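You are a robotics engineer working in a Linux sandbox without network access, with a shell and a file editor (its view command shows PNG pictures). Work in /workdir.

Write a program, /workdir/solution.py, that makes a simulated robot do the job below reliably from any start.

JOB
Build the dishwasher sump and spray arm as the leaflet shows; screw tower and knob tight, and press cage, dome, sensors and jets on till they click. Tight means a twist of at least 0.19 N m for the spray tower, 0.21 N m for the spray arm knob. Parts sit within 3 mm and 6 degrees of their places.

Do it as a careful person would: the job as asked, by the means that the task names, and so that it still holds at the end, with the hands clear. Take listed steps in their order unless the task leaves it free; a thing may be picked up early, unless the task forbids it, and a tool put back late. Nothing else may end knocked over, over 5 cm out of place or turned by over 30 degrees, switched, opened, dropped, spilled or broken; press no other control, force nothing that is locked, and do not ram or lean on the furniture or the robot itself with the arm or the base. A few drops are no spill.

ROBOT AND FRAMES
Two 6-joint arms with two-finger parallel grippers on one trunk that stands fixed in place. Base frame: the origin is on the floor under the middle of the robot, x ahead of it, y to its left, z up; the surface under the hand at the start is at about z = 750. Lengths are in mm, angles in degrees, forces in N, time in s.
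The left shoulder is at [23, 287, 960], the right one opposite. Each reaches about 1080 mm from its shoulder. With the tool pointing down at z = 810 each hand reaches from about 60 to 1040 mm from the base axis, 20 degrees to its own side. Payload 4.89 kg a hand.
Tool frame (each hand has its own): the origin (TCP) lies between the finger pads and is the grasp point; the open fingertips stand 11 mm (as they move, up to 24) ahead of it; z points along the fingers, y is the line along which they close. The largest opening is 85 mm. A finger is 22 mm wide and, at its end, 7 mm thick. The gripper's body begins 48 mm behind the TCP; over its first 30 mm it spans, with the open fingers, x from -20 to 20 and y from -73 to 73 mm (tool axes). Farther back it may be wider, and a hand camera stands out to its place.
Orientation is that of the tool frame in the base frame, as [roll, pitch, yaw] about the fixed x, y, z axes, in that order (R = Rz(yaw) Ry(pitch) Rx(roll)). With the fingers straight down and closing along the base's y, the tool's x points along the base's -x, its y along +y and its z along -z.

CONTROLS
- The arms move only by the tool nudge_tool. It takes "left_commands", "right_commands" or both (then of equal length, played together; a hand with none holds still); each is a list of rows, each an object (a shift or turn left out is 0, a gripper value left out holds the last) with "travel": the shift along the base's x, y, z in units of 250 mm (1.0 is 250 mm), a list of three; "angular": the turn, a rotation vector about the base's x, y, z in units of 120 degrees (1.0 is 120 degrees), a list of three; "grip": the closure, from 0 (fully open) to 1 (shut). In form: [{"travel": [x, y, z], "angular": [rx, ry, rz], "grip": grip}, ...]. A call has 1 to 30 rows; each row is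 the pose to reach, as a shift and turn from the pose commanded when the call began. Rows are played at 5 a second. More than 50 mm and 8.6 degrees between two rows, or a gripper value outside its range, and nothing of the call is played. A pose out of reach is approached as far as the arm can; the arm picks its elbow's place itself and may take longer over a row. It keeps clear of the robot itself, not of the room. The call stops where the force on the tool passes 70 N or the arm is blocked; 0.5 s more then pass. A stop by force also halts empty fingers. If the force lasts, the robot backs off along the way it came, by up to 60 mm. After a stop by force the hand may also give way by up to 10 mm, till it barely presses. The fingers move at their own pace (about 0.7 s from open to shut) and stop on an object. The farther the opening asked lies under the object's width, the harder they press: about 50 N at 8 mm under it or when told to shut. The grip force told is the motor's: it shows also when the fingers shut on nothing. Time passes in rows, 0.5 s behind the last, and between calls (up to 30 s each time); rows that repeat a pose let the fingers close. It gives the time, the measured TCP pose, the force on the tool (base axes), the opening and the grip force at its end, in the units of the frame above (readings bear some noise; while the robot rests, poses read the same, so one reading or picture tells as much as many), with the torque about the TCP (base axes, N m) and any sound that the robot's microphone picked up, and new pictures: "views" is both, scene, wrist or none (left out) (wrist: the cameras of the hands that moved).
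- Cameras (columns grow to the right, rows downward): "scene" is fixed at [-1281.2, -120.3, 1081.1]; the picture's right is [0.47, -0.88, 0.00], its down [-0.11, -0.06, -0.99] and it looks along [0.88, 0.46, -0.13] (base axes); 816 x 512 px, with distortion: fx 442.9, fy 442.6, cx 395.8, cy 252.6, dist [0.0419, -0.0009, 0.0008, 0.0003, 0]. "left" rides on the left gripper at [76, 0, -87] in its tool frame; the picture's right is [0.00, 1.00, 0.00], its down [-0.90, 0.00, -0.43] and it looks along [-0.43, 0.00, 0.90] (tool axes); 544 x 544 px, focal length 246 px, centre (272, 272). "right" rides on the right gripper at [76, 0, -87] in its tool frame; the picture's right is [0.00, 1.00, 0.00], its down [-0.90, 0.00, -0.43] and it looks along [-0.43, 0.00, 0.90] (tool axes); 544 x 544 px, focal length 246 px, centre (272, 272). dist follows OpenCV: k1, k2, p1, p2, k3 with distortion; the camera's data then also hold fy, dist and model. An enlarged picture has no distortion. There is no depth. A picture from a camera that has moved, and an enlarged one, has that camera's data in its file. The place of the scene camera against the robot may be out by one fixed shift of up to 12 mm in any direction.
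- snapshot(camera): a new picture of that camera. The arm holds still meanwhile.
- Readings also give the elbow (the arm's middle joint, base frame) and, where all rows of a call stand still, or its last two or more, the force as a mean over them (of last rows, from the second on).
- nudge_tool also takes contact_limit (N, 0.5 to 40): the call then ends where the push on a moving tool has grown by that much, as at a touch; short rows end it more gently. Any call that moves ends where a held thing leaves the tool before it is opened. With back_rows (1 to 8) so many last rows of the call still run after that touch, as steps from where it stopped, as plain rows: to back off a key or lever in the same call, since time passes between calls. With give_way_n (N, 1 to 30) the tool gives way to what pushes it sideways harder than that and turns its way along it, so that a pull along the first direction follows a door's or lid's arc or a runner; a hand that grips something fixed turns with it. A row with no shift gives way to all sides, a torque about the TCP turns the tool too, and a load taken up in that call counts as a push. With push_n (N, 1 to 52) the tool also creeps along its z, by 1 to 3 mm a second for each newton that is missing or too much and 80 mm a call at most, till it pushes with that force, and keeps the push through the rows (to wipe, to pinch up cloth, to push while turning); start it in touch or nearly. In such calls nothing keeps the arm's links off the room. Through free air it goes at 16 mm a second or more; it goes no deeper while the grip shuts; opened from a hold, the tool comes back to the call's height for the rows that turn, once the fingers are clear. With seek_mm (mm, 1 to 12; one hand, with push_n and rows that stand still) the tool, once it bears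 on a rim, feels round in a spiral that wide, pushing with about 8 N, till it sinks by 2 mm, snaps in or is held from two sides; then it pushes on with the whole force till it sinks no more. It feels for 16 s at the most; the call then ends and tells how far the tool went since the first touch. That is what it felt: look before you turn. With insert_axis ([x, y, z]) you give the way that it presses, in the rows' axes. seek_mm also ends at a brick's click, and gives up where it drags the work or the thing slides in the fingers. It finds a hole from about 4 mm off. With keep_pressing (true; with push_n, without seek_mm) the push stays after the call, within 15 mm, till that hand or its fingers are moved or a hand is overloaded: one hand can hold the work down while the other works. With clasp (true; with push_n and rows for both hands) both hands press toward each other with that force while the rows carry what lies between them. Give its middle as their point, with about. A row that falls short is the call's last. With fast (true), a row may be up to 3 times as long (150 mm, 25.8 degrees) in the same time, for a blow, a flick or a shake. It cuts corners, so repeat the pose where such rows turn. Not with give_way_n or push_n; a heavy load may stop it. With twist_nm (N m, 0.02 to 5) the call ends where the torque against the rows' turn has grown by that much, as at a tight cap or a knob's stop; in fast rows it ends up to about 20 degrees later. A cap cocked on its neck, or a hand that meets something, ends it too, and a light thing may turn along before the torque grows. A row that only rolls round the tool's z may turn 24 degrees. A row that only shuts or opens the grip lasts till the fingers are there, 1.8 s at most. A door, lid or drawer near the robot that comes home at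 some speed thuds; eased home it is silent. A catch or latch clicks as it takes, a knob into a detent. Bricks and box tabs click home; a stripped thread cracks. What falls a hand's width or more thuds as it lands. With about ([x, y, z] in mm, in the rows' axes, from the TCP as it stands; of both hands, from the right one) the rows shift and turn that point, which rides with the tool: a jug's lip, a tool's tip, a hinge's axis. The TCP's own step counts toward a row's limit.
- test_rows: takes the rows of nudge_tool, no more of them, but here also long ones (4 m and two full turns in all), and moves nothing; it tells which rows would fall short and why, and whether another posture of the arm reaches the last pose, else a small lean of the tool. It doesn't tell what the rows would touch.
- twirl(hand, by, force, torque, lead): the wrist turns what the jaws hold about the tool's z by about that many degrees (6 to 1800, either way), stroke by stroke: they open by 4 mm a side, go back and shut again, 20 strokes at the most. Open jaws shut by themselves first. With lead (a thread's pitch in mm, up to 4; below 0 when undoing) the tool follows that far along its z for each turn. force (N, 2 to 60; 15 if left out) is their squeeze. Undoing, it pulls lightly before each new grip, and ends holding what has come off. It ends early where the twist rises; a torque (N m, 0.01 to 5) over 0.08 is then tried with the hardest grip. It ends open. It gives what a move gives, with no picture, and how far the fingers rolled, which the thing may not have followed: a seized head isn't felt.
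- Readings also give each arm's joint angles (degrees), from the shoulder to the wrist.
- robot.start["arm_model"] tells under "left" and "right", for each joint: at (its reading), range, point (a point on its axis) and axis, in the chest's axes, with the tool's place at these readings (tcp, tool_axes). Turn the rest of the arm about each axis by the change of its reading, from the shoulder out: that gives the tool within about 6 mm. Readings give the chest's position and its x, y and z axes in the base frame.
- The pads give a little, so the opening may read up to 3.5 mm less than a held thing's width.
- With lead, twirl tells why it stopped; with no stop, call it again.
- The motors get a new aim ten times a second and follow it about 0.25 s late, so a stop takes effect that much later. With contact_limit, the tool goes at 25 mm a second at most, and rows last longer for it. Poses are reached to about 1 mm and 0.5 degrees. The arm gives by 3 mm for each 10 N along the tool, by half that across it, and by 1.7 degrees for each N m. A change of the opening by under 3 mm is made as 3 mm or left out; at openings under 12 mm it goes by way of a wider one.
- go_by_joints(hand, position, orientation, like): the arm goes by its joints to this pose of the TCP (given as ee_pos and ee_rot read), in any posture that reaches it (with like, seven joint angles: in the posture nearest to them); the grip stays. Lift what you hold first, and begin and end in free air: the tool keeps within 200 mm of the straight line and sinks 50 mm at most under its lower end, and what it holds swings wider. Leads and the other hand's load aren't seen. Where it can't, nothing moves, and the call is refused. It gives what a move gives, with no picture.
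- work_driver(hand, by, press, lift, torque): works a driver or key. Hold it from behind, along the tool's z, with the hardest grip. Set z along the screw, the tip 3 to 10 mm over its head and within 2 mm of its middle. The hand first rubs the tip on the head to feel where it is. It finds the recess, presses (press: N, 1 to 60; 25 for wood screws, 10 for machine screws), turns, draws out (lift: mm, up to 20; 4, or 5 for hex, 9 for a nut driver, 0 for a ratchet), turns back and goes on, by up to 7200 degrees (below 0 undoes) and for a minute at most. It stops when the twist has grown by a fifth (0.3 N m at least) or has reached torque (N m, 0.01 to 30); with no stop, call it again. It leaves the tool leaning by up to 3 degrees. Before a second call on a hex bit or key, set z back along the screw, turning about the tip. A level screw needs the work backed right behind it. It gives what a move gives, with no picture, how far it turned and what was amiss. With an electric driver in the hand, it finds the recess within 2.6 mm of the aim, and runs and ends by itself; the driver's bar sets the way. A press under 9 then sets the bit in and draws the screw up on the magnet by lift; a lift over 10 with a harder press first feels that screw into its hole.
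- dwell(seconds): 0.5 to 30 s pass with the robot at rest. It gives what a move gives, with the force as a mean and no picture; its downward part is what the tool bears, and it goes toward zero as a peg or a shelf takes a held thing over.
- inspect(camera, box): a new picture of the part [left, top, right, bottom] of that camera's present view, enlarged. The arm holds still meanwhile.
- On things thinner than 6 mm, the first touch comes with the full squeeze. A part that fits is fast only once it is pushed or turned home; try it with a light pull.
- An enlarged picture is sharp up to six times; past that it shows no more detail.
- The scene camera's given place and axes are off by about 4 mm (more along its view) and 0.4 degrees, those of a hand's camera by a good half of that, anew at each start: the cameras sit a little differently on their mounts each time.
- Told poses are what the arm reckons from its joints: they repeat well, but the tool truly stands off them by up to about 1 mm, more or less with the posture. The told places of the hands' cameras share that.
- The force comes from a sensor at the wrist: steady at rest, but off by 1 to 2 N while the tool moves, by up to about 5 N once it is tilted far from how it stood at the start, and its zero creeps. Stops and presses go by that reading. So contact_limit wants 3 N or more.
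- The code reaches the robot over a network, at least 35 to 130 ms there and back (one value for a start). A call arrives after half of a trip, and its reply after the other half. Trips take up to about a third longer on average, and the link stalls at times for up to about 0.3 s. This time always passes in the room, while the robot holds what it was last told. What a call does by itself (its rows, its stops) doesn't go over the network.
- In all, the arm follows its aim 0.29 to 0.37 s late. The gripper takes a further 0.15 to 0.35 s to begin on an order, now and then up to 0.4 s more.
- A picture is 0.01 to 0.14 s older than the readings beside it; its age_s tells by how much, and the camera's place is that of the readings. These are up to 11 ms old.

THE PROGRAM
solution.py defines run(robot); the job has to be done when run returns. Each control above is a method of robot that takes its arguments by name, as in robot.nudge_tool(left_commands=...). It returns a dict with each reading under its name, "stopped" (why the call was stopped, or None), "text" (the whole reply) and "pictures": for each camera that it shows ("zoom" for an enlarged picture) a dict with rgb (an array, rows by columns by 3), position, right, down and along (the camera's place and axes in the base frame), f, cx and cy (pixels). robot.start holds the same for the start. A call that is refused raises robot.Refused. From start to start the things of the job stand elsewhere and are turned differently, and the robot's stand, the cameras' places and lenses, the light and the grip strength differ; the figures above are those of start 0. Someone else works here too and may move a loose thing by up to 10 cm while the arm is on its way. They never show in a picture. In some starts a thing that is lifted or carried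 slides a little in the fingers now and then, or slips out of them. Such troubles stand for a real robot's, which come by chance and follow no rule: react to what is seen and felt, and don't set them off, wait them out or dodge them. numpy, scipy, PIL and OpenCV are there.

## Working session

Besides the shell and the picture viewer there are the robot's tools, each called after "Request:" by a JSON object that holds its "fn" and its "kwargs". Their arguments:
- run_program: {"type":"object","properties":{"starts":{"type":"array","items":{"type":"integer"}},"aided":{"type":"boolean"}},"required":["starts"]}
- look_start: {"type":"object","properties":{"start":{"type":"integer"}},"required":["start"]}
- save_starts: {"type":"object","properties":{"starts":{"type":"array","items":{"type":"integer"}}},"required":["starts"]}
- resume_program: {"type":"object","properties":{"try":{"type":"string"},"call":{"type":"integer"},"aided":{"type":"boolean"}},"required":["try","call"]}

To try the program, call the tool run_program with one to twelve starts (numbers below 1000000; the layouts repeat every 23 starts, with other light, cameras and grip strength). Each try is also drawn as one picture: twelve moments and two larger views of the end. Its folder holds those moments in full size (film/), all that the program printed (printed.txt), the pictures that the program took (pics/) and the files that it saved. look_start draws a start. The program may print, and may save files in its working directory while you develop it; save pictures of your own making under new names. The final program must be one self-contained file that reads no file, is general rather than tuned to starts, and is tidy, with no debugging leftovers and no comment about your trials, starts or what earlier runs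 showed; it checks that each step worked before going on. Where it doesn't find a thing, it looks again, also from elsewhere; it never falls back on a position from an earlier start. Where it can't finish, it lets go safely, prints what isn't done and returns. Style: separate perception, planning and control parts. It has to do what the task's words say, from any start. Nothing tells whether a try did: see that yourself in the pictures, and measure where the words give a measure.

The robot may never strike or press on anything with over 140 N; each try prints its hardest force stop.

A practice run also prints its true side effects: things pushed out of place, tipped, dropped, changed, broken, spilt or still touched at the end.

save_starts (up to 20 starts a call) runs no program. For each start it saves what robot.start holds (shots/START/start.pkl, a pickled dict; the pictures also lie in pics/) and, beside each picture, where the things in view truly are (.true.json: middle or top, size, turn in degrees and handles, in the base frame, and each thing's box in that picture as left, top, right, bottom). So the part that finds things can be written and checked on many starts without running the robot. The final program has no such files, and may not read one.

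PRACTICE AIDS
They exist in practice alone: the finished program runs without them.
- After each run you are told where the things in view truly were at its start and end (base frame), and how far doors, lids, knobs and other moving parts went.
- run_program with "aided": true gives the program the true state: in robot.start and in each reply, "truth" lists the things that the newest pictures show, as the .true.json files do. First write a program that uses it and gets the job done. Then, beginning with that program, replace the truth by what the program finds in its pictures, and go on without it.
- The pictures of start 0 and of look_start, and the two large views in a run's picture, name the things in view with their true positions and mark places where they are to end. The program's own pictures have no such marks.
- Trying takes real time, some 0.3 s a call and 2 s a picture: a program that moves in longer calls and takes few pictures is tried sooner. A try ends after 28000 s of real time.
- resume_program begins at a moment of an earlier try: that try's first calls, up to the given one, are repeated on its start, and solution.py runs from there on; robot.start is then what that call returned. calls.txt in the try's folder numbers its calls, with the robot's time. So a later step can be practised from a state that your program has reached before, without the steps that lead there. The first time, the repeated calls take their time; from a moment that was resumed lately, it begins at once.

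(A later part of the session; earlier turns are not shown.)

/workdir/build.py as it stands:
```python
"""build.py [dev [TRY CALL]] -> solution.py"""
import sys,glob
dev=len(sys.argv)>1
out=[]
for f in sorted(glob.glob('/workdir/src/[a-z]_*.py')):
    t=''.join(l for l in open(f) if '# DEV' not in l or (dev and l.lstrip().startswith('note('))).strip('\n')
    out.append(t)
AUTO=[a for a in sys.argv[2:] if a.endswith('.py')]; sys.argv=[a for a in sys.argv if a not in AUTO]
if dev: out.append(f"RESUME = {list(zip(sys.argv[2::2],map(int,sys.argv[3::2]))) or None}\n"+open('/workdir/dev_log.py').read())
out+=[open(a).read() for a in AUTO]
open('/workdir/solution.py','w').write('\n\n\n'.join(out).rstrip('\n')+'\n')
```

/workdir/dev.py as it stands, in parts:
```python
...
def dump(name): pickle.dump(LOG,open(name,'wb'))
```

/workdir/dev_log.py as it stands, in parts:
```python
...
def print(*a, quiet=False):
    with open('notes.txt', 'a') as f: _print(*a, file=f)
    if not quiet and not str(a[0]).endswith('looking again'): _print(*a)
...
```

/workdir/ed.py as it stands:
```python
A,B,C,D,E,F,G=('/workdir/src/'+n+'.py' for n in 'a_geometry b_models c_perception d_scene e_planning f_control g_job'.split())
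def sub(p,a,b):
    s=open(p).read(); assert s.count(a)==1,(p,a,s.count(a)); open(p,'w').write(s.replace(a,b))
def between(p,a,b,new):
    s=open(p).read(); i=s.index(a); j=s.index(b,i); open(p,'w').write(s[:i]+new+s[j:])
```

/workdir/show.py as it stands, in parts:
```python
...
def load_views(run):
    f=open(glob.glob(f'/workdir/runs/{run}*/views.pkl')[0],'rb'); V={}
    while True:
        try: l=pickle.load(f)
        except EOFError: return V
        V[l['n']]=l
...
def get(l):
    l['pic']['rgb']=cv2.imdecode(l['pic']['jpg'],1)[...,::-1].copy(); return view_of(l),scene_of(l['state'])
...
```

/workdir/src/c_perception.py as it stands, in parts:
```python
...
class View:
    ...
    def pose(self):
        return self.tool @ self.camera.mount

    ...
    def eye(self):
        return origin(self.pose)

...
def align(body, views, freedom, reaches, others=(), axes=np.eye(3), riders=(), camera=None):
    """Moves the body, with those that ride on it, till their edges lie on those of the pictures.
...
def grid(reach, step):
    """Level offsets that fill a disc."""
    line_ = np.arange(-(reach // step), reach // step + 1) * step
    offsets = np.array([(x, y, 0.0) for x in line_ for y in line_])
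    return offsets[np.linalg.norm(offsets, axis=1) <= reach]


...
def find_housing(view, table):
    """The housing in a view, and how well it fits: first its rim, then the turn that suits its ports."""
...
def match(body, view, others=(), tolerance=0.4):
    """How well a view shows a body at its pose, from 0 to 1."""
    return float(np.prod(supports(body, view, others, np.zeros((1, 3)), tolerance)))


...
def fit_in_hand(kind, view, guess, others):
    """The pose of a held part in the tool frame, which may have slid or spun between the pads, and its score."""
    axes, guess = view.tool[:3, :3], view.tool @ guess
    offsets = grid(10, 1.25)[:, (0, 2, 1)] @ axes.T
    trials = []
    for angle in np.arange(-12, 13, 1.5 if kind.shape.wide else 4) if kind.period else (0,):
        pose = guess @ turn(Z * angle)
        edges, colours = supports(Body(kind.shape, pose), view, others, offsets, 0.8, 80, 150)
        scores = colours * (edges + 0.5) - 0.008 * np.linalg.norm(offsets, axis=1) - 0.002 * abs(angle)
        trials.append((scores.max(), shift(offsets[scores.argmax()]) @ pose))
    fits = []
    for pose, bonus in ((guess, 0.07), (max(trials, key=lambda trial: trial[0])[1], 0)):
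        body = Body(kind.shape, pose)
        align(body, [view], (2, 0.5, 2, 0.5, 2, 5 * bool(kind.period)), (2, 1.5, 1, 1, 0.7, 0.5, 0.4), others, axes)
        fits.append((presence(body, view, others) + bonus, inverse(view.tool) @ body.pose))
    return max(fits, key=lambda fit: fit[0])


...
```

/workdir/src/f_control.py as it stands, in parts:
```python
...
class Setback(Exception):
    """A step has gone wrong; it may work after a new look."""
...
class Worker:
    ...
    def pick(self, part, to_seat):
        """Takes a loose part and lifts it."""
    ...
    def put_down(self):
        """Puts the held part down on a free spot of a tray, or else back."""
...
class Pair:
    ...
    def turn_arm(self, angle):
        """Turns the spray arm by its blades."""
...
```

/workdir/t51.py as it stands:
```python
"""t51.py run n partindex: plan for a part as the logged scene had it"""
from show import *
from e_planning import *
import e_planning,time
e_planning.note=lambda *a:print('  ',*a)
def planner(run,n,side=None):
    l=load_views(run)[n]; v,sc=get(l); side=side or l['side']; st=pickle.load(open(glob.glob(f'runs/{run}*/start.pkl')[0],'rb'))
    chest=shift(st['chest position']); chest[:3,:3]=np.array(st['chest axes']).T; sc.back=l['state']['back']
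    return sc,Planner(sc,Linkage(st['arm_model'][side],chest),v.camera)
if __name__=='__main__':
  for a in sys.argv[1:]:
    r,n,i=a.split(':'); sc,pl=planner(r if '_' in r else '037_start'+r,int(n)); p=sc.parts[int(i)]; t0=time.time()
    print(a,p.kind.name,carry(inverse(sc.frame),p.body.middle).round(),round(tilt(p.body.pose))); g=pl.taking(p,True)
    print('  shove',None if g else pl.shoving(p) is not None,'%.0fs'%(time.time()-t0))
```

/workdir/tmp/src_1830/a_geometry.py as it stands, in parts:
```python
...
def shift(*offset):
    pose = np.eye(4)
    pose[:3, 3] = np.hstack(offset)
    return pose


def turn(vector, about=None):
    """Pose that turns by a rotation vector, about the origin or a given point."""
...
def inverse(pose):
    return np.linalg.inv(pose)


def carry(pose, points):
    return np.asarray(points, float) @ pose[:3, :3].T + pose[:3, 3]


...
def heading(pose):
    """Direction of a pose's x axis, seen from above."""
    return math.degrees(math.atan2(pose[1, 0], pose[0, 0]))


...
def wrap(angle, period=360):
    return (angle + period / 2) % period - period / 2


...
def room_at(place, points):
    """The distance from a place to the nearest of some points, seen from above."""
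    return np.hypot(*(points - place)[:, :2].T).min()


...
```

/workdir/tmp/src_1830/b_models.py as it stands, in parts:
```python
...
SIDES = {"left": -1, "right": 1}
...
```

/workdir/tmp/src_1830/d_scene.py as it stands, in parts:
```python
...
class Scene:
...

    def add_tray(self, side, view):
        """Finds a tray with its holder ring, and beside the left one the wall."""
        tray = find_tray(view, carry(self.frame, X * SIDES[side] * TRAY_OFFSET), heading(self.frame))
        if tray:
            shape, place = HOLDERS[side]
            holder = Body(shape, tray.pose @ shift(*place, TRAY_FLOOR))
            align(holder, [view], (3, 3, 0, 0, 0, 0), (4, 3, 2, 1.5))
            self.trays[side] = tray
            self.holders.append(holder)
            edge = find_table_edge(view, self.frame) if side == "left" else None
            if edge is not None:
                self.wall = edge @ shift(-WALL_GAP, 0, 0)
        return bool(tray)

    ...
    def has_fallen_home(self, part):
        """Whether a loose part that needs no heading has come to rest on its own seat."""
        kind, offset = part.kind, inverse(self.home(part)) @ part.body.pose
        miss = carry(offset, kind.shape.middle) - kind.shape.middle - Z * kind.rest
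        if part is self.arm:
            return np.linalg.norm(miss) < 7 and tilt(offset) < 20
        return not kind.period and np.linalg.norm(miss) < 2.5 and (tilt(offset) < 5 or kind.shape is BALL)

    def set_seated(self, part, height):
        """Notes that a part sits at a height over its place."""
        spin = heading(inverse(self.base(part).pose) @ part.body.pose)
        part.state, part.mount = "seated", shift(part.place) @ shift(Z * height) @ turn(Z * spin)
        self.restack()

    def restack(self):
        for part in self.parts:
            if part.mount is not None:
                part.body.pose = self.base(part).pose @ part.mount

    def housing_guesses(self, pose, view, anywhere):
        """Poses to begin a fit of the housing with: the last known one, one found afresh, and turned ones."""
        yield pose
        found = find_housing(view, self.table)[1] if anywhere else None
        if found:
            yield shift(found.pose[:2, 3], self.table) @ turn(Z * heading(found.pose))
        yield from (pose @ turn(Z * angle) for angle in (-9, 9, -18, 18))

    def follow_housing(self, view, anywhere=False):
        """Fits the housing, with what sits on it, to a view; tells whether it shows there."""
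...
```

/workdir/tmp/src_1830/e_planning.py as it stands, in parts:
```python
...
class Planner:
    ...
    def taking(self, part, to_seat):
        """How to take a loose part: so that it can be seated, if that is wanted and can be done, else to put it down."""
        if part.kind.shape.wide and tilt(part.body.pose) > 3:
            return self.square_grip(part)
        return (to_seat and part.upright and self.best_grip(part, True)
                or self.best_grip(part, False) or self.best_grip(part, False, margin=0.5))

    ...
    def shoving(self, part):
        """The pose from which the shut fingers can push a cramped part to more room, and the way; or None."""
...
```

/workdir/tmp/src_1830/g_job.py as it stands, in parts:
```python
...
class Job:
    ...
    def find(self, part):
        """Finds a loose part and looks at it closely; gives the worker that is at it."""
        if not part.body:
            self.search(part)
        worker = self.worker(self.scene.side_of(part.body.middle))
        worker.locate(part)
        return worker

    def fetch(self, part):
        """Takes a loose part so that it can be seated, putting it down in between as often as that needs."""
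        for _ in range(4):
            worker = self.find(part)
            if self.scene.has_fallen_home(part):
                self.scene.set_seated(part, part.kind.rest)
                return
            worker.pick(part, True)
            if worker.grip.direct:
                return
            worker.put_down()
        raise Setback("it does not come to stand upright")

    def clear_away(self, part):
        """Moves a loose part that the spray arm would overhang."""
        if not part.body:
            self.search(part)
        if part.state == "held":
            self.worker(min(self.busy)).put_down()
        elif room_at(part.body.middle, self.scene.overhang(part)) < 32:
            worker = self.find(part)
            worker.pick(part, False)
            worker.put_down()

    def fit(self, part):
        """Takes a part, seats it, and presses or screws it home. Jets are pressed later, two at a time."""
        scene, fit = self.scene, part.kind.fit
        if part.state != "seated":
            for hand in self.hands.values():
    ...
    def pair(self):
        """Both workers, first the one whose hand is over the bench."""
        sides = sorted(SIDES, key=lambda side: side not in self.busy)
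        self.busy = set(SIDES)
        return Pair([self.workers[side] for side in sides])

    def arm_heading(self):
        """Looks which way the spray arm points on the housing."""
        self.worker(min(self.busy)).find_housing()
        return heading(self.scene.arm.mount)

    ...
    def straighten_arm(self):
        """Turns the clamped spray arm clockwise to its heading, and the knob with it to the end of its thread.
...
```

View /workdir/tmp/o.png

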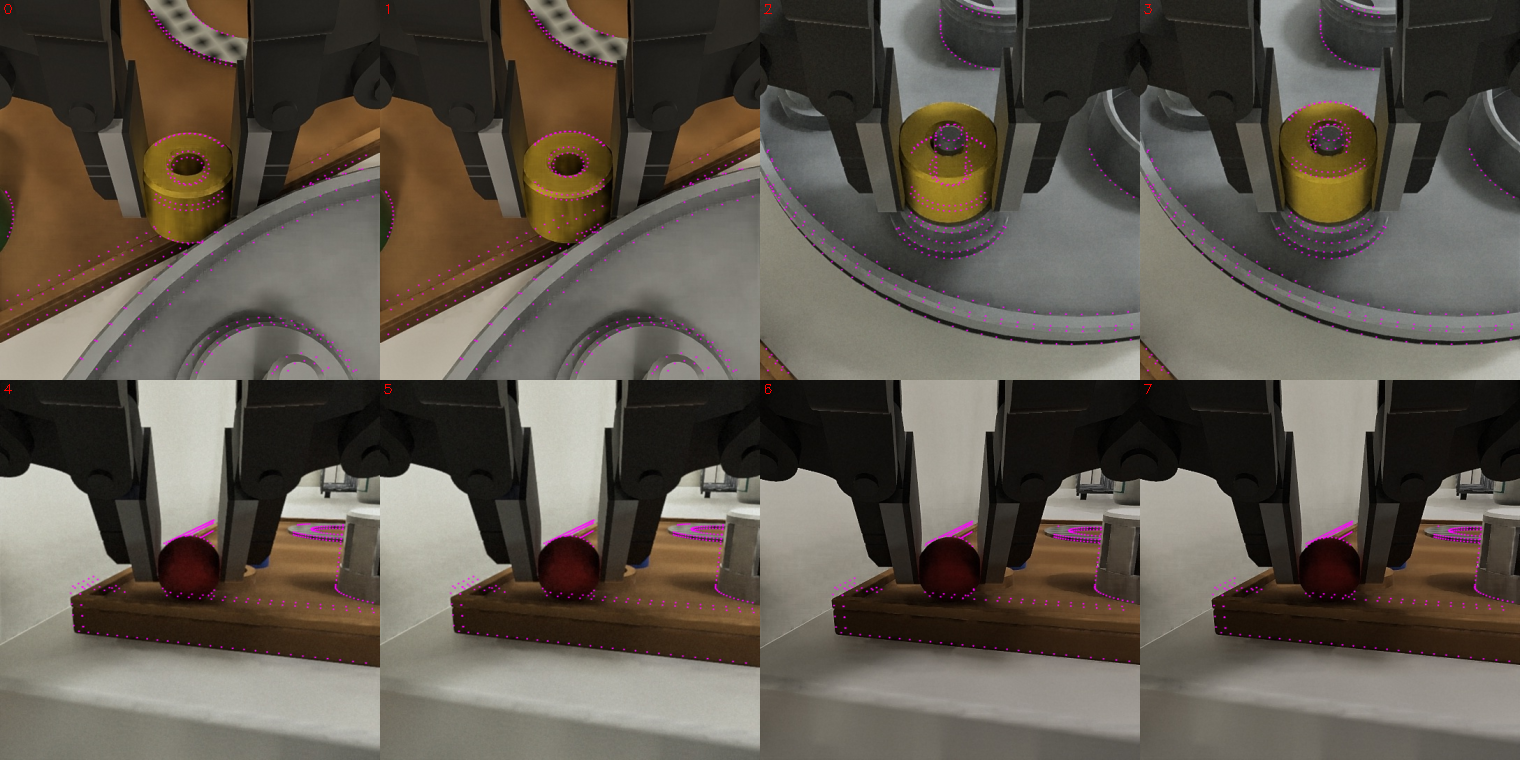

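```bash
cd /workdir; export OMP_NUM_THREADS=1 OPENBLAS_NUM_THREADS=1; python3 - <<'E'
from ed import *
sub(C,"""    offsets = grid(10, 1.25)[:, (0, 2, 1)] @ axes.T
    trials = []
    for angle in np.arange(-12, 13, 1.5""","""    slides = grid(10, 1.25)[:, (0, 2, 1)]
    offsets, trials = slides @ axes.T, []
    for angle in np.arange(-12, 13, 1.5""")
sub(C,"- 0.008 * np.linalg.norm(offsets, axis=1) - 0.002 * abs(angle)","- abs(slides) @ (0.03, 0, 0.006) - 0.002 * abs(angle)")
sub(C,"align(body, [view], (2, 0.5, 2, 0.5, 2, 5 * bool","align(body, [view], (0.7, 0.5, 2, 0.5, 2, 5 * bool")
E
cp tmp/a.txt tmp/a0.txt; cp tmp/b.txt tmp/b0.txt
(timeout 560 python3 t56.py 0 > tmp/a.txt 2>&1 &  timeout 560 python3 t56.py 1 > tmp/b.txt 2>&1; wait); sort tmp/a.txt tmp/b.txt | grep -v "start16[35] ... spray\|ring BAD\|knob BAD\|cage BAD" | cut -c1-150
```

```text
1118 0.20644698650551183
1137 0.2101812582846367
4_start102 57 heat sensor  slid new 1.1 -0.4 2 old 2.7 -1.8 5 | 0.46 1.15 [-0.8  0.2  3.1] [ 0.  -3.4 -1.1]
4_start103 38 cage  slid new 0.4 -0.1 -0 old 0.4 -0.1 -0 | 0.78 1.82 [ 0.5 -0.1  2.4] [0.1 0.2 0. ]
4_start103 52 heat sensor BAD  new 2.3 1.0 1 old 2.1 1.0 0 | 0.29 0.33 [ 0.2 -0.1 -0.3] [-0.  -0.3 -0.9]
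4_start113 165 blue jet   new 2.0 0.6 0 old 10.1 3.3 -25 | 0.51 0.07 [ 0.  -0.  -0.1] [ 0. -0. -0.]
4_start113 167 blue jet   new 1.0 -0.3 -0 old 9.4 -1.4 25 | 0.42 0.25 [ 0.  -0.1 -0.7] [ 0.  -1.2  0. ]
6_start124 63 screen  slid new 0.5 -0.7 -1 old 0.5 -0.7 -0 | 0.69 2.40 [-0.   0.3  3.7] [-0.   0.3 -0.2]
6_start126 88 screen  slid new 0.7 -1.0 -0 old 0.6 -1.0 -0 | 0.64 2.59 [-0.  -0.3  4.1] [-0.1  0.2 -0.1]
6_start130 52 heat sensor  slid new 1.1 -1.3 -0 old 1.0 -1.6 -0 | 0.52 1.39 [-0.7  0.2  2.9] [-0.  -0.3  3.3]
6_start131 47 heat sensor BAD  new 2.2 1.1 -1 old 2.2 1.1 -1 | 0.45 0.13 [ 0.3  0.1 -0.2] [0.  0.7 0.1]
6_start137 47 heat sensor  slid new 0.2 -0.1 -1 old 1.0 -0.5 -0 | 0.48 1.56 [-0.5  0.4  0.4] [  0.   -0.  -13.8]
7_start138 55 heat sensor BAD  new 2.6 -0.7 1 old 2.7 -0.7 0 | 0.34 0.30 [-0.7  0.4  0.9] [ 0.  -0.1 -1.2]
7_start139 52 dome  slid new 0.5 -0.4 -0 old 0.6 -0.4 -1 | 0.86 1.51 [ 0.6  0.1 -1.6] [0.  0.7 0. ]
7_start139 55 dome  slid new 0.6 -0.8 -0 old 0.6 -0.8 -0 | 0.85 2.17 [ 0.3  0.1 -2.6] [ 0.1 -0.2 -0. ]
7_start143 20 float BAD  new 1.1 2.9 11 old 1.1 2.9 11 | 0.44 0.39 [ 0.2 -0.  -0.6] [0.  1.6 0. ]
7_start143 22 float BAD  new 1.6 3.3 9 old 1.6 3.3 10 | 0.55 0.26 [ 1.   0.1 -1.2] [0.  3.5 0. ]
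7_start143 24 float BAD  new 1.0 2.9 8 old 1.0 2.9 8 | 0.75 0.61 [ 0.7  0.  -0.7] [0.1 6.2 0. ]
7_start144 20 float BAD slid new 2.8 3.4 -2 old 0.7 0.1 -0 | 0.57 7.92 [-3.8  0.3 -8.6] [-0.1 -1.8  0. ]
7_start144 22 float BAD  new 2.4 3.5 -2 old 0.9 0.2 -0 | 0.70 0.38 [ 0.1  0.3 -0.3] [ 0.  -1.1  0. ]
7_start146 190 coarse filter BAD  new 0.6 1.1 -5 old 0.4 1.1 -5 | 0.45 0.85 [0.4 1.  1.5] [ 0.   1.8 -1.3]
7_start146 191 coarse filter BAD  new 1.2 -0.2 -5 old 1.2 -0.2 -5 | 0.53 0.45 [0.5 1.  1.8] [ 0.1  3.2 -0.7]
7_start146 22 ball   new 0.6 -0.8 0 old 0.7 -0.8 0 | 0.07 0.09 [-0.1  0.   0.3] [ 0.  0. -0.]
7_start158 85 screen  slid new 0.7 -0.3 1 old 0.8 0.5 1 | 0.70 0.93 [-0.1  0.6 -1.9] [-0.2  0.2 -0.5]
8_start162 31 ball   new 0.3 0.1 0 old 2.2 3.2 0 | 0.69 0.13 [-0.  -0.1  0.1] [ 0. -0.  0.]
8_start162 33 ball   new 0.3 0.1 0 old 1.3 3.7 0 | 0.92 0.04 [-0.1 -0.1  0.2] [ 0. -0.  0.]
8_start162 34 ball   new 0.8 0.9 0 old 0.4 4.4 0 | 0.87 0.05 [-0.1 -0.2  0.1] [ 0. -0.  0.]
8_start163 116 fine filter BAD  new 3.2 3.3 -8 old 2.2 3.3 -1 | 0.50 0.39 [ 0.2  0.3 -0.1] [-0.  -0.7 -0. ]
8_start163 118 fine filter BAD  new 3.4 3.6 -8 old 1.7 3.6 1 | 0.43 0.09 [ 0.4  0.2 -0.4] [ 0.2 -0.9 -0. ]
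8_start167 115 screen BAD  new 2.9 -0.8 -1 old 2.9 -0.7 -1 | 0.66 1.09 [-1.1  0.1 -0.5] [-0.1  0.7 -0.1]
8_start167 117 screen BAD  new 2.4 -0.2 1 old 2.4 -0.2 1 | 0.67 0.11 [-1.1  0.1 -0.5] [-0.1  0.4 -0.2]
8_start167 60 dome  slid new 1.0 1.2 2 old 2.1 1.6 2 | 0.89 1.05 [-0.6 -0.5 -2.4] [ 0.4 -1.7 -0. ]
8_start167 87 heat sensor   new 1.0 0.1 0 old 1.3 0.1 0 | 0.23 0.22 [-0.1 -0.1 -0.1] [ 0.1 -0.3 -0.5]
8_start169 112 screen   new 0.5 0.6 0 old 2.8 2.1 -18 | 0.59 1.18 [ 0.  -0.2 -2.1] [ 0.  -0.1  0.1]
8_start169 26 ball   new 1.8 -0.6 0 old 1.8 -0.6 0 | 0.07 0.40 [ 0.1 -0.2  0.5] [-0.  0.  0.]
8_start169 66 heat sensor  slid new 0.7 0.5 0 old 1.0 -0.4 -0 | 0.53 1.93 [ 1.  -0.3  3.8] [-0.1  3.3  0.3]
8_start170 118 coarse filter  slid new 0.7 0.1 -1 old 0.7 1.1 -0 | 0.62 3.72 [ 0.3 -0.2  6.6] [-0.3 -0.2  0.1]
8_start170 173 knob  slid new 0.3 -0.2 0 old 0.4 -0.4 0 | 0.78 2.23 [ 0.3 -0.1  3.8] [-0.   0.4 -0. ]
8_start171 75 heat sensor   new 0.6 0.6 1 old 4.7 0.1 14 | 0.43 0.09 [-0.3  0.4  0.6] [-0.  -0.2  0.9]
8_start171 76 heat sensor   new 0.6 -0.1 1 old 4.7 0.6 14 | 0.45 0.19 [-0.   0.6  0.5] [ 0.  -0.6  1.6]
9_start172 56 heat sensor   new 1.5 0.4 0 old 3.7 4.3 26 | 0.39 0.47 [ 0.3 -0.2  0.3] [-0.1  0.6 -0.8]
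9_start172 57 heat sensor   new 0.7 0.6 0 old 5.3 -2.2 26 | 0.67 0.08 [ 0.5 -0.3 -0.2] [-0.1  0.4 -0.4]
9_start174 106 coarse filter  slid new 0.8 -1.3 -0 old 0.8 -1.6 -1 | 0.67 1.88 [0.1 0.5 2.8] [ 0.  -0.3 -0.2]
9_start175 47 heat sensor   new 0.4 0.1 -1 old 0.6 0.1 -1 | 0.28 0.27 [ 0.1 -0.   0.4] [ 0.1  1.1 -0.8]
9_start176 68 screen  slid new 1.1 0.2 -0 old 1.2 0.2 -0 | 0.59 2.76 [-0.   0.1  4.3] [0.1 0.  0.1]
9_start178 117 spray arm  slid new 0.7 -0.2 -0 old 1.0 -2.3 -18 | 0.61 4.97 [ 0.1 -0.5  3.9] [ 0.  -0.1 -5.8]
9_start178 118 spray arm   new 1.0 -0.0 -0 old 1.3 -1.6 18 | 0.64 0.06 [ 0.1 -0.5 -0.3] [ 0.1 -0.   0. ]
9_start182 161 blue jet   new 1.0 0.4 0 old 11.8 4.8 -26 | 0.52 0.30 [ 0.  -0.3  0.2] [ 0.   0.2 -0. ]
9_start182 163 blue jet   new 0.4 -0.9 0 old 20.0 2.3 19 | 0.60 0.29 [ 0.3 -0.5 -0. ] [ 0.  -0.3  0. ]
9_start182 164 blue jet   new 0.4 -1.0 0 old 19.4 6.8 3 | 0.72 0.18 [ 0.5 -0.4 -0.4] [ 0.   0.6 -0. ]
9_start182 165 blue jet   new 0.9 -0.7 0 old 20.9 1.1 35 | 0.59 0.26 [ 0.3 -0.4  0. ] [ 0.  -0.8  0. ]
9_start183 121 spray arm  slid new 0.9 0.9 0 old 3.4 -2.6 1 | 0.57 2.18 [ 0.1 -0.6  2.9] [-0.   0.  -1.7]
```

```bash
cd /workdir; export OMP_NUM_THREADS=1 OPENBLAS_NUM_THREADS=1; cat > t58.py <<'E'
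"""t58.py k [all]: housing heading errors; replays follow_housing where the housing had turned"""
from show import *
import d_scene,re,os,time
d_scene.note=lambda *a:LOG.append(a)
for d in sorted(glob.glob('runs/03[89]_start*'))[int(sys.argv[1])::2]:
    run=os.path.basename(d); V=load_views(run)
    for line in open(d+'/notes.txt'):
        m=re.match(r'\s+\[(\d+) p(\d+)\] housing (\S+)',line)
        if not m or int(m[2]) not in V: continue
        n=int(m[2]); l=V[n]; t=[t for t in l['truth'] or [] if t['name']=='sump housing']
        if not t or n-1 not in V: continue
        e=wrap(heading(l['state']['H'])-t[0]['yaw']); e0=wrap(heading(V[n-1]['state']['H'])-t[0]['yaw'])
        if abs(e)>1.1 or abs(e0)>1.5:
            v,sc=get(l); sc.housing.pose=V[n-1]['state']['H']; sc.restack(); LOG=[]; t0=time.time()
            high=v.eye[2]>1090
            ok=sc.follow_housing(v,high)
            print(run[4:],n,'high' if high else '','before %.1f logged %.1f (%s) now %.1f (%.2f)'%(e0,e,m[3],wrap(heading(sc.housing.pose)-t[0]['yaw']),LOG[-1][1]),'%.1fs'%(time.time()-t0),flush=True)
E
(timeout 560 python3 t58.py 0 > tmp/a.txt 2>&1 &  timeout 560 python3 t58.py 1 > tmp/b.txt 2>&1; wait); sort tmp/a.txt tmp/b.txt | cut -c1-150
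```

```text
start166 182 high before 9.9 logged 11.2 (0.32) now -0.1 (0.50) 1.7s
start166 213 high before 11.2 logged 0.0 (0.27) now -0.2 (0.55) 1.7s
start166 213 high before 11.2 logged 0.0 (0.62) now -0.2 (0.55) 1.5s
start166 216 high before 3.7 logged 4.7 (0.39) now -0.1 (0.54) 1.4s
start167 214 high before 11.2 logged 0.1 (0.25) now -0.2 (0.48) 1.6s
start167 214 high before 11.2 logged 0.1 (0.57) now -0.2 (0.48) 1.6s
start167 215 high before 6.1 logged 6.0 (0.32) now 1.1 (0.45) 2.9s
start167 253 high before 6.0 logged 5.1 (0.34) now 0.3 (0.50) 1.3s
start167 254 high before 5.1 logged 4.5 (0.35) now 0.1 (0.50) 1.4s
start167 255 high before 4.5 logged 5.1 (0.36) now 1.0 (0.47) 2.9s
start169 193 high before 13.6 logged -0.3 (0.22) now -0.2 (0.52) 1.5s
start169 193 high before 13.6 logged -0.3 (0.59) now -0.2 (0.52) 1.4s
start171 218 high before 10.9 logged 11.2 (0.30) now 0.1 (0.52) 1.5s
start171 256 high before 11.2 logged 11.1 (0.32) now 0.1 (0.52) 1.5s
start171 257 high before 11.1 logged 0.8 (0.26) now 0.2 (0.53) 1.4s
start171 257 high before 11.1 logged 0.8 (0.61) now 0.2 (0.53) 1.6s
start171 259 high before 5.0 logged 5.6 (0.35) now 0.1 (0.52) 1.4s
start177 134 high before 2.7 logged 0.4 (0.62) now 0.6 (0.57) 0.5s
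start178 102  before -0.6 logged -1.2 (0.53) now -1.1 (0.53) 0.3s
start179 134 high before 3.0 logged 0.4 (0.63) now 0.7 (0.61) 0.5s
start181 151 high before 1.7 logged 0.2 (0.63) now 0.3 (0.61) 0.5s
start182 135 high before 4.2 logged 0.3 (0.57) now 0.3 (0.52) 1.5s
start183 135 high before 6.0 logged 0.0 (0.52) now -0.2 (0.53) 1.6s
start183 136 high before 3.0 logged 2.5 (0.50) now -0.3 (0.52) 1.3s
start183 149 high before 2.5 logged 0.2 (0.63) now 0.5 (0.57) 0.6s
start183 169 high before 1.6 logged 0.5 (0.63) now 0.4 (0.60) 0.5s
```

```bash
cd /workdir; export OMP_NUM_THREADS=1 OPENBLAS_NUM_THREADS=1; python3 - <<'E'
from ed import *
sub(D,'''        """Poses to begin a fit of the housing with: the last known one, one found afresh, and turned ones."""
        yield pose
        found = find_housing(view, self.table)[1] if anywhere else None
        if found:
            yield shift(found.pose[:2, 3], self.table) @ turn(Z * heading(found.pose))
        yield from (pose @ turn(Z * angle) for angle in (-9, 9, -18, 18))
''','''        """Poses to begin a fit of the housing with: one found afresh, the last known one, and turned ones."""
        found = find_housing(view, self.table)[1] if anywhere else None
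        fresh = [shift(found.pose[:2, 3], self.table) @ turn(Z * heading(found.pose))] if found else []
        return fresh + [pose @ turn(Z * angle) for angle in (0, -9, 9, -18, 18)]
''')
E
sed -i 's/if abs(e)>1.1 or abs(e0)>1.5:/if V[n]["tool"][2,3]>1010:/; s/            print(run\[4:\],n/            if abs(wrap(heading(sc.housing.pose)-t[0]["yaw"]))>.9 or LOG[-1][1]<.47 or LOG[-1][4]: print(run[4:],n/' t58.py
(timeout 500 python3 t58.py 0 > tmp/a.txt 2>&1 &  timeout 500 python3 t58.py 1 > tmp/b.txt 2>&1; wait); sort tmp/a.txt tmp/b.txt | grep high | cut -c1-150
timeout 200 python3 - <<'E'
from t51 import *
sc,pl=planner('039_start182',177); p=sc.parts[17]
print(carry(inverse(sc.housing.pose),p.body.middle), room_at(p.body.middle,sc.arm.body.points))
sc.arm.mount=sc.arm.mount@turn(Z*60); sc.restack()
for side in SIDES:
    sc2,pl=planner('039_start182',177,side); pl.scene=sc
    print(side, pl.taking(p,False) is not None, pl.shoving(p) is not None)
E
```

```text
start167 215 high before 6.1 logged 6.0 (0.32) now 1.1 (0.55) 0.8s
start167 255 high before 4.5 logged 5.1 (0.36) now 1.0 (0.57) 1.0s
start168 223 high before -0.4 logged -0.4 (0.58) now -0.4 (0.48) 1.3s
start177 165 high before -0.1 logged -0.2 (0.61) now -0.1 (0.50) 1.5s
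start182 136 high before 1.3 logged 0.3 (0.64) now 1.1 (0.54) 1.0s
start183 169 high before 1.6 logged 0.5 (0.63) now 0.4 (0.50) 1.3s
[ 95.13 -15.17  44.64] 20.839163274636256
   grip blue jet inf None
   grip blue jet 55.445028958744885 (29, -68.5350509856108, np.float64(0.0), array([ 4.27, -0.  , 18.95]))
left True True
   grip blue jet inf None
   grip blue jet 55.445028958744885 (29, -68.53505098561078, np.float64(0.0), array([ 4.27, -0.  , 18.95]))
right True True
```

```bash
cd /workdir; export OMP_NUM_THREADS=1 OPENBLAS_NUM_THREADS=1; python3 - <<'E'
from ed import *
sub(D,'''    def add_tray(self''','''    def is_overhung(self, part):
        """Whether a loose part lies under the mounted spray arm, or close beside that."""
        arm, middle = self.arm, part.body.middle
        return arm.mount is not None and middle[2] < arm.body.pose[2, 3] and room_at(middle, arm.body.points) < 45

    def add_tray(self''')
between(G,'    def fetch(self, part):','    def clear_away(','''    def fetch(self, part):
        """Takes a loose part so that it can be seated, putting it down in between as often as that needs."""
        scene = self.scene
        for _ in range(4):
            worker = self.find(part)
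            aside = part in scene.jets and abs(wrap(heading(scene.arm.mount), 180)) > 20
            if scene.has_fallen_home(part) and not aside:
                scene.set_seated(part, part.kind.rest)
                return
            if part.attempts > 1 and scene.is_overhung(part) and not aside:
                self.swing_arm_off(part)
                continue
            worker.pick(part, not aside)
            if worker.grip.direct:
                return
            worker.put_down()
            if aside:
                self.straighten_arm()
        raise Setback("it does not come to stand upright")

    def swing_arm_off(self, part):
        """Turns the spray arm away from over a part. If it is clamped, the tower yields till it is turned back."""
        x, y, _ = carry(inverse(self.scene.arm.body.pose), part.body.middle)
        self.scene.arm.state, part.attempts = "seated", 0
        self.pair().turn_arm(np.clip(80 + wrap(math.degrees(math.atan2(y, x)), 180), 30, 100))
        self.arm_heading()

''')
E
grep -n "def room_at" -A5 src/*.py; grep -n "def wrap" -A4 src/*.py; sed -n 1,8p runs/039_start182/notes.txt | cut -c1-120; grep "^==" runs/039_start182/notes.txt | tail -4; cat exp_drop.py
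```

```text
src/a_geometry.py:108:def room_at(place, points):
src/a_geometry.py-109-    """The distance from a place to the nearest of some points, seen from above."""
src/a_geometry.py-110-    return np.hypot(*(points - place)[:, :2].T).min()
src/a_geometry.py-111-
src/a_geometry.py-112-
src/a_geometry.py-113-def stacked(pairs):
src/a_geometry.py:72:def wrap(angle, period=360):
src/a_geometry.py-73-    return (angle + period / 2) % period - period / 2
src/a_geometry.py-74-
src/a_geometry.py-75-
src/a_geometry.py-76-def swing(start, end):
== calibrating the camera call 0 t 0 cpu 2
  [11 p4] calibrated left 0.71 [634.  -39.2 750.6] [ 77.6   0.2 -87.2]
== calibrating the camera call 11 t 24.9 cpu 2
  [24 p8] calibrated right 0.71 [634.  -39.3 749.6] [ 76.9  -1.3 -84.5]
== looking over the bench call 24 t 53.9 cpu 3
  [26 p9] found spray arm 0.63 [ 762.6 -176.3  760.6] 0.00
  [32 p11] found float 0.92 [761.  163.9 768.1] 0.00
  [32 p11] found ball 0.92 [944.  171.  767.3] 0.00
== orange jet call 735 t 1399.2 cpu 151
== orange jet call 760 t 1440.7 cpu 152
== blue jet call 782 t 1478.2 cpu 154
== blue jet call 804 t 1512.4 cpu 155
import random as _random
_travel = Worker.travel
_DROP = {}
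def travel(self, target, opening=None):
    part, hand, sc = self.part, self.hand, self.scene
    if 'rng' not in _DROP:
        rng = _DROP['rng'] = _random.Random(round(float(origin(sc.frame).sum()) * 100))
        small = [i for i, p in enumerate(sc.parts) if not p.kind.shape.wide]
        _DROP['which'] = set(rng.sample(small, DROPS)) | {i for i, p in enumerate(sc.parts) if p.kind.shape.wide and rng.random() < WIDE}
        note('will drop', [sc.parts[i].kind.name for i in sorted(_DROP['which'])])
    if part and sc.parts.index(part) in _DROP['which'] and np.linalg.norm((origin(target) - origin(hand.aim))[:2]) > 80:
        _DROP['which'].remove(sc.parts.index(part))
        way = self.planner.route(hand.aim, target, hand.opening, part.body)
        poses = [q for a, b in zip([hand.aim, *way], way) for q in hand.linkage.between(a, b, 30, 8) + [b]]
        k = _DROP['rng'].randint(4, min(len(poses) - 1, 18))
        poses = (poses + [poses[-1]] * 3)[:k + 3]
        rows = hand.commands(poses)
        for row in rows[hand.side + '_commands'][k - 1:]: row['grip'] = float(np.clip(1 - (self.grip.width + 10) / 85, 0, 1))
        reply = hand.robot.nudge_tool(**rows); hand.read(reply); hand.aim = hand.pose
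        hand.set_opening(0)
        note('DROPPED', part.kind.name, k, carry(inverse(sc.frame), origin(hand.pose)))
        _DROP['watch'] = [part.kind.name, 2]
        self.check_load()
    return _travel(self, target, opening)
Worker.travel = travel
_look2 = Hand.look
def look(self, *a):
    v = _look2(self, *a); w = _DROP.get('watch')
    if w and w[1]:
        key = {'ball': 'check ball', 'float': 'overfill', 'spray arm': 'lower spray arm', 'bearing ring': 'bearing'}.get(w[0], w[0].split()[0])
        T = [(t['name'], carry(inverse(DEV['job'].scene.frame), np.array(t['centre'])), t.get('tilt')) for t in DEV.get('truth') or [] if key in t['name']]
        note('LANDED', T); w[1] -= 1
    return v
Hand.look = look
_persist2 = Job.persist
def persist(self, what, step, *a):
    try: return _persist2(self, what, step, *a)
    except Failure as f:
        if not (a and isinstance(a[0], Part)) or a[0] in (self.scene.arm, *self.scene.jets) or a[0].kind.name in ('tower', 'knob') or a[0].state == 'held': raise
        print('SKIPPED', what, f); a[0].state = 'skipped'; a[0].mount = None
Job.persist = persist
Job.TRIES = 6
DROPS, WIDE = 5, 0.4
```

```bash
cd /workdir; export OMP_NUM_THREADS=1 OPENBLAS_NUM_THREADS=1; python3 - <<'E'
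from show import *
V=load_views('039_start182'); l=V[177]; print(l['call'], [p[0] for p in l['state']['parts']])
pickle.dump(l['state'],open(f"runs/039_start182/state{l['call']}.pkl",'wb'))
E
sed -n '866,869p' runs/039_start182/calls.txt; python3 build.py dev 039_start182 804 039_start182 868 && python3 -c "import solution"
```

```text
868 ['done', 'done', 'done', 'done', 'done', 'done', 'done', 'done', 'done', 'done', 'done', 'done', 'done', 'done', 'seated', 'seated', 'seated', 'loose']
866 1671.6 s nudge_tool
867 1672.6 s nudge_tool
868 1672.7 s inspect
869 1685.5 s nudge_tool
```

Request:
{"fn": "resume_program", "kwargs": {"try": "039_start182", "call": 868, "aided": true}}

```text
start 182: the program ran to its end; ended at 2244 s after 242 calls; force stops 0; side effects: none; picture: runs/040_start182/film.png
truly, at the start (base frame, mm): sump housing middle [634.0, -39.0, 784.0], turned -135.0 degrees; check ball middle [943.0, 171.0, 767.0], turned 63.0 degrees; overfill float middle [761.0, 164.0, 768.0], turned -135.0 degrees; sump screen middle [875.0, 80.0, 765.0], turned -45.0 degrees; diverter disc middle [354.0, -215.0, 769.0], turned 172.0 degrees; fine filter middle [516.0, -290.0, 775.0], turned -135.0 degrees; coarse filter middle [458.0, -348.0, 782.0], turned -135.0 degrees; arm bearing ring middle [500.0, -212.0, 762.0], turned 38.0 degrees; lower spray arm middle [763.0, -176.0, 761.0], turned -134.0 degrees; ball cage middle [803.0, 206.0, 770.0], turned -135.0 degrees; float dome middle [728.0, 133.0, 775.0], turned 45.0 degrees; turbidity sensor middle [451.0, -139.0, 773.0], turned 25.0 degrees; heat sensor middle [404.0, -165.0, 767.0], turned -88.0 degrees; spray tower middle [574.0, -232.0, 797.0], turned -135.0 degrees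; spray arm knob middle [412.0, -265.0, 766.0], turned -175.0 degrees; blue spray jet middle [881.0, 271.0, 757.0], turned -170.0 degrees
truly, at the end (base frame, mm): sump housing middle [635.0, -38.0, 784.0], turned -140.0 degrees; check ball middle [712.0, -24.0, 803.0], turned -16.0 degrees; overfill float middle [674.0, 24.0, 807.0], turned 174.0 degrees; sump screen middle [623.0, -24.0, 793.0], turned -139.0 degrees; diverter disc middle [650.0, -54.0, 811.0], turned -140.0 degrees; fine filter middle [599.0, 4.0, 803.0], turned -139.0 degrees; coarse filter middle [599.0, 4.0, 814.0], turned -139.0 degrees; arm bearing ring middle [650.0, -55.0, 847.0], turned 9.0 degrees; lower spray arm middle [650.0, -55.0, 861.0], turned -140.0 degrees; ball cage middle [713.0, -24.0, 806.0], turned -140.0 degrees; float dome middle [674.0, 24.0, 808.0], turned 10.0 degrees; turbidity sensor middle [609.0, -112.0, 804.0], turned 40.0 degrees; heat sensor middle [567.0, -69.0, 800.0], turned 39.0 degrees; spray tower middle [649.0, -55.0, 838.0], turned 75.0 degrees; spray arm knob middle [649.0, -55.0, 877.0], turned -77.0 degrees; blue spray jet middle [577.0, -117.0, 873.0], turned -55.0 degrees
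All parts are fitted.
calls 1110 t 2243.7 cpu 128
```

```bash
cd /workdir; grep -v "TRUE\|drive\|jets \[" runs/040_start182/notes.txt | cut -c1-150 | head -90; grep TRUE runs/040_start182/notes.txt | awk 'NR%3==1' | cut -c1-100
```

```text
  [869 p0] resumed (039_start182 868)
== setting the spray arm straight call 869 t 0 cpu 1
  [871 p1] housing 0.65 [-0.1 -0.7  0. ] -139.71 ()
  [871 p1] arm 0.57 [  -0.2   -0.  -178.4] [ 0.4 -0.4 -0.2]
== blue jet call 871 t 1677.3 cpu 8
  [880 p4] examined 0.67 [553.1 -87.7 794.3] 139.85 25 (2751 2821 2848 2865 2935 2924 2622 2878 2954 2906 3007)
  [880 p4] grip blue jet inf None
  [880 p4] grip blue jet inf None
blue jet: there is no room for the fingers; looking again
  [890 p7] examined 0.68 [552.8 -87.5 794.9] 139.68 25 (3086 3064 3009 3037 3087 3092 3044 3120 3028 2972 3118)
  [890 p7] grip blue jet inf None
  [890 p7] grip blue jet inf None
blue jet: there is no room for the fingers; looking again
  [900 p10] examined 0.70 [552.9 -87.5 794.7] 139.81 25 (3231 3072 3237 3188 3130 3219 3139 3221 3284 3091 3266)
  [927 p10] turned 56.35 [-0.   0.8] -0.01
  [933 p11] housing 0.64 [0.1 0.2 0. ] -139.77 ()
  [933 p11] arm 0.59 [  -0.6   -0.4 -121.8] [0.5 0.5 0.2]
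  [941 p14] examined 0.76 [552.9 -87.2 793.7] 137.62 25 (3772 3705 3777 3655 3679 3847 3827 3700 3683 3682 3684)
  [941 p14] grip blue jet inf None
  [941 p14] grip blue jet 63.18 (29 -68.91 0.00 [ 4.1 -0.  20.8])
  [945 p15] home in 0.77 [-0.1 -0.   0. ] -1.20
  [952 p16] home in 0.62 [0.  0.1 0. ] -0.37
  [953 p16] gripped 16.00 17 [-0.9  0.8 -0.9]
  [954 p17] in hand 0.75 0.33 [ 0.4 -0.2 -0. ] [ 0.1 -0.6 -0. ]
  [957 p18] in hand 0.83 0.08 [ 0.1 -0.2  0.3] [ 0.1 -0.4 -0. ]
  [963 p19] housing 0.65 [-0.4 -0.1  0. ] -139.64 ()
  [963 p19] arm 0.61 [  -0.1   -0.1 -121.9] [0.5 0.3 0.1]
  [985 p19] turned -58.09 [ 1.7 24.4] 1.71
  [991 p20] housing 0.64 [0.1 0.5 0. ] -139.81 ()
  [991 p20] arm 0.57 [   0.1    0.  -179.6] [ 0.5 -0.3  0.5]
  [999 p23] examined 0.78 [ 459.2 -274.   765. ] 179.24 25 (4407 4436 4539 4570 5780 4565 4459 4612 4488 4422 4418)
  [999 p23] grip blue jet 30.29 (29 -44.51 60.00 [-0.9  0.  19.2])
  [1004 p24] home in 0.83 [-0.1  0.   0. ] 0.05
  [1010 p25] home in 0.72 [-0.5 -0.1  0. ] 0.04
  [1011 p25] gripped 16.40 17 [-0.5  1.5 -1.2]
  [1012 p26] in hand 0.69 0.08 [ 0.3 -0.1 -0.4] [-0.  -0.4  0. ]
  [1016 p27] in hand 0.35 0.04 [ 0.2 -0.1 -0. ] [-0.  -0.8  0. ]
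  [1026 p30] examined 0.65 [ 457.6 -274.7  767.5] 93.15 25 (2221 2262 2300 1972 2376 2203 2280 2392 2248 1864 1948)
  [1026 p30] grip blue jet 9.25 (29 -43.76 60.00 [-1.9 -0.  26.4])
  [1029 p31] home in 0.74 [ 0.9 -0.4  0. ] -0.37
  [1036 p32] home in 0.61 [0.3 0.4 0. ] -0.36
  [1037 p32] gripped 16.70 17 [-0.9  1.1 -1.3]
  [1038 p33] in hand 0.54 0.10 [ 0.1 -0.  -0.4] [-0.  -0.6 -0. ]
  [1041 p34] in hand 0.53 0.08 [ 0.2  0.1 -0.4] [ 0.  -0.8 -0. ]
blue jet: it does not come to stand upright; looking again
  [1048 p35] grip blue jet 0.42 (29 -44.51 0.00 [ 0.  -0.  25.8])
  [1050 p36] home in 0.79 [-0.5 -0.3  0. ] 0.00
  [1057 p37] home in 0.72 [-0.1 -0.   0. ] 0.00
  [1058 p37] gripped 16.70 17 [-0.   0.8 -1.6]
  [1059 p38] in hand 0.59 0.07 [ 0.4  0.  -0.6] [ 0.   0.3 -0. ]
  [1063 p39] arm 0.47 [   0.2    0.  -179.5] [ 0.4 -0.4  0.3]
  [1065 p40] in hand 0.59 0.05 [ 0.7 -0.  -0.9] [ 0.   0.6 -0. ]
  [1065 p40] arm 0.51 [   0.1    0.  -179.6] [ 0.6 -0.2  0.3]
  [1070 p40] inserted 0.46 1 [-1.2  1.7 -0.5]
  [1073 p41] arm 0.64 [   0.     0.  -179.6] [ 0.5 -0.2  0.2]
  [1073 p41] seated 0.86 [-0.2  0.2  0. ] -0.00
== pressing the jets call 1073 t 2135.1 cpu 108
  [1075 p42] housing 0.64 [ 0.1 -0.5  0. ] -139.83 ()
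  [1075 p42] arm 0.54 [  -0.    -0.  -179.5] [ 0.3 -0.2  0. ]
  [1088 p42] >> heard: snap
  [1089 p42] >> heard: snap
== pressing the jets call 1090 t 2176.8 cpu 114
  [1094 p43] housing 0.59 [0.3 0.4 0. ] -139.80 ()
  [1094 p43] arm 0.55 [   0.1   -0.  -179.8] [ 0.4 -0.2  0.2]
  [1102 p43] >> heard: snap, snap
== setting the spray arm straight call 1103 t 2218.0 cpu 121
  [1107 p44] housing 0.65 [-0.   0.4  0. ] -139.78 ()
  [1107 p44] arm 0.56 [  -0.    -0.  -179.8] [ 0.5 -0.3  0. ]
All parts are fitted.
calls 1110 t 2243.7 cpu 128
  [870 p0] TRUE {'tower': -145, ' knob': 63, 'y arm': 2} -140.00
  [922 p10] TRUE {'tower': -124, ' knob': 84, 'y arm': 23} -140.00
  [925 p10] TRUE {'tower': -103, ' knob': 105, 'y arm': 44} -140.00
  [978 p19] TRUE {'tower': -96, ' knob': 112, 'y arm': 51} -140.00
  [981 p19] TRUE {'tower': -118, ' knob': 91, 'y arm': 30} -140.00
  [984 p19] TRUE {'tower': -139, ' knob': 69, 'y arm': 8} -140.00
```

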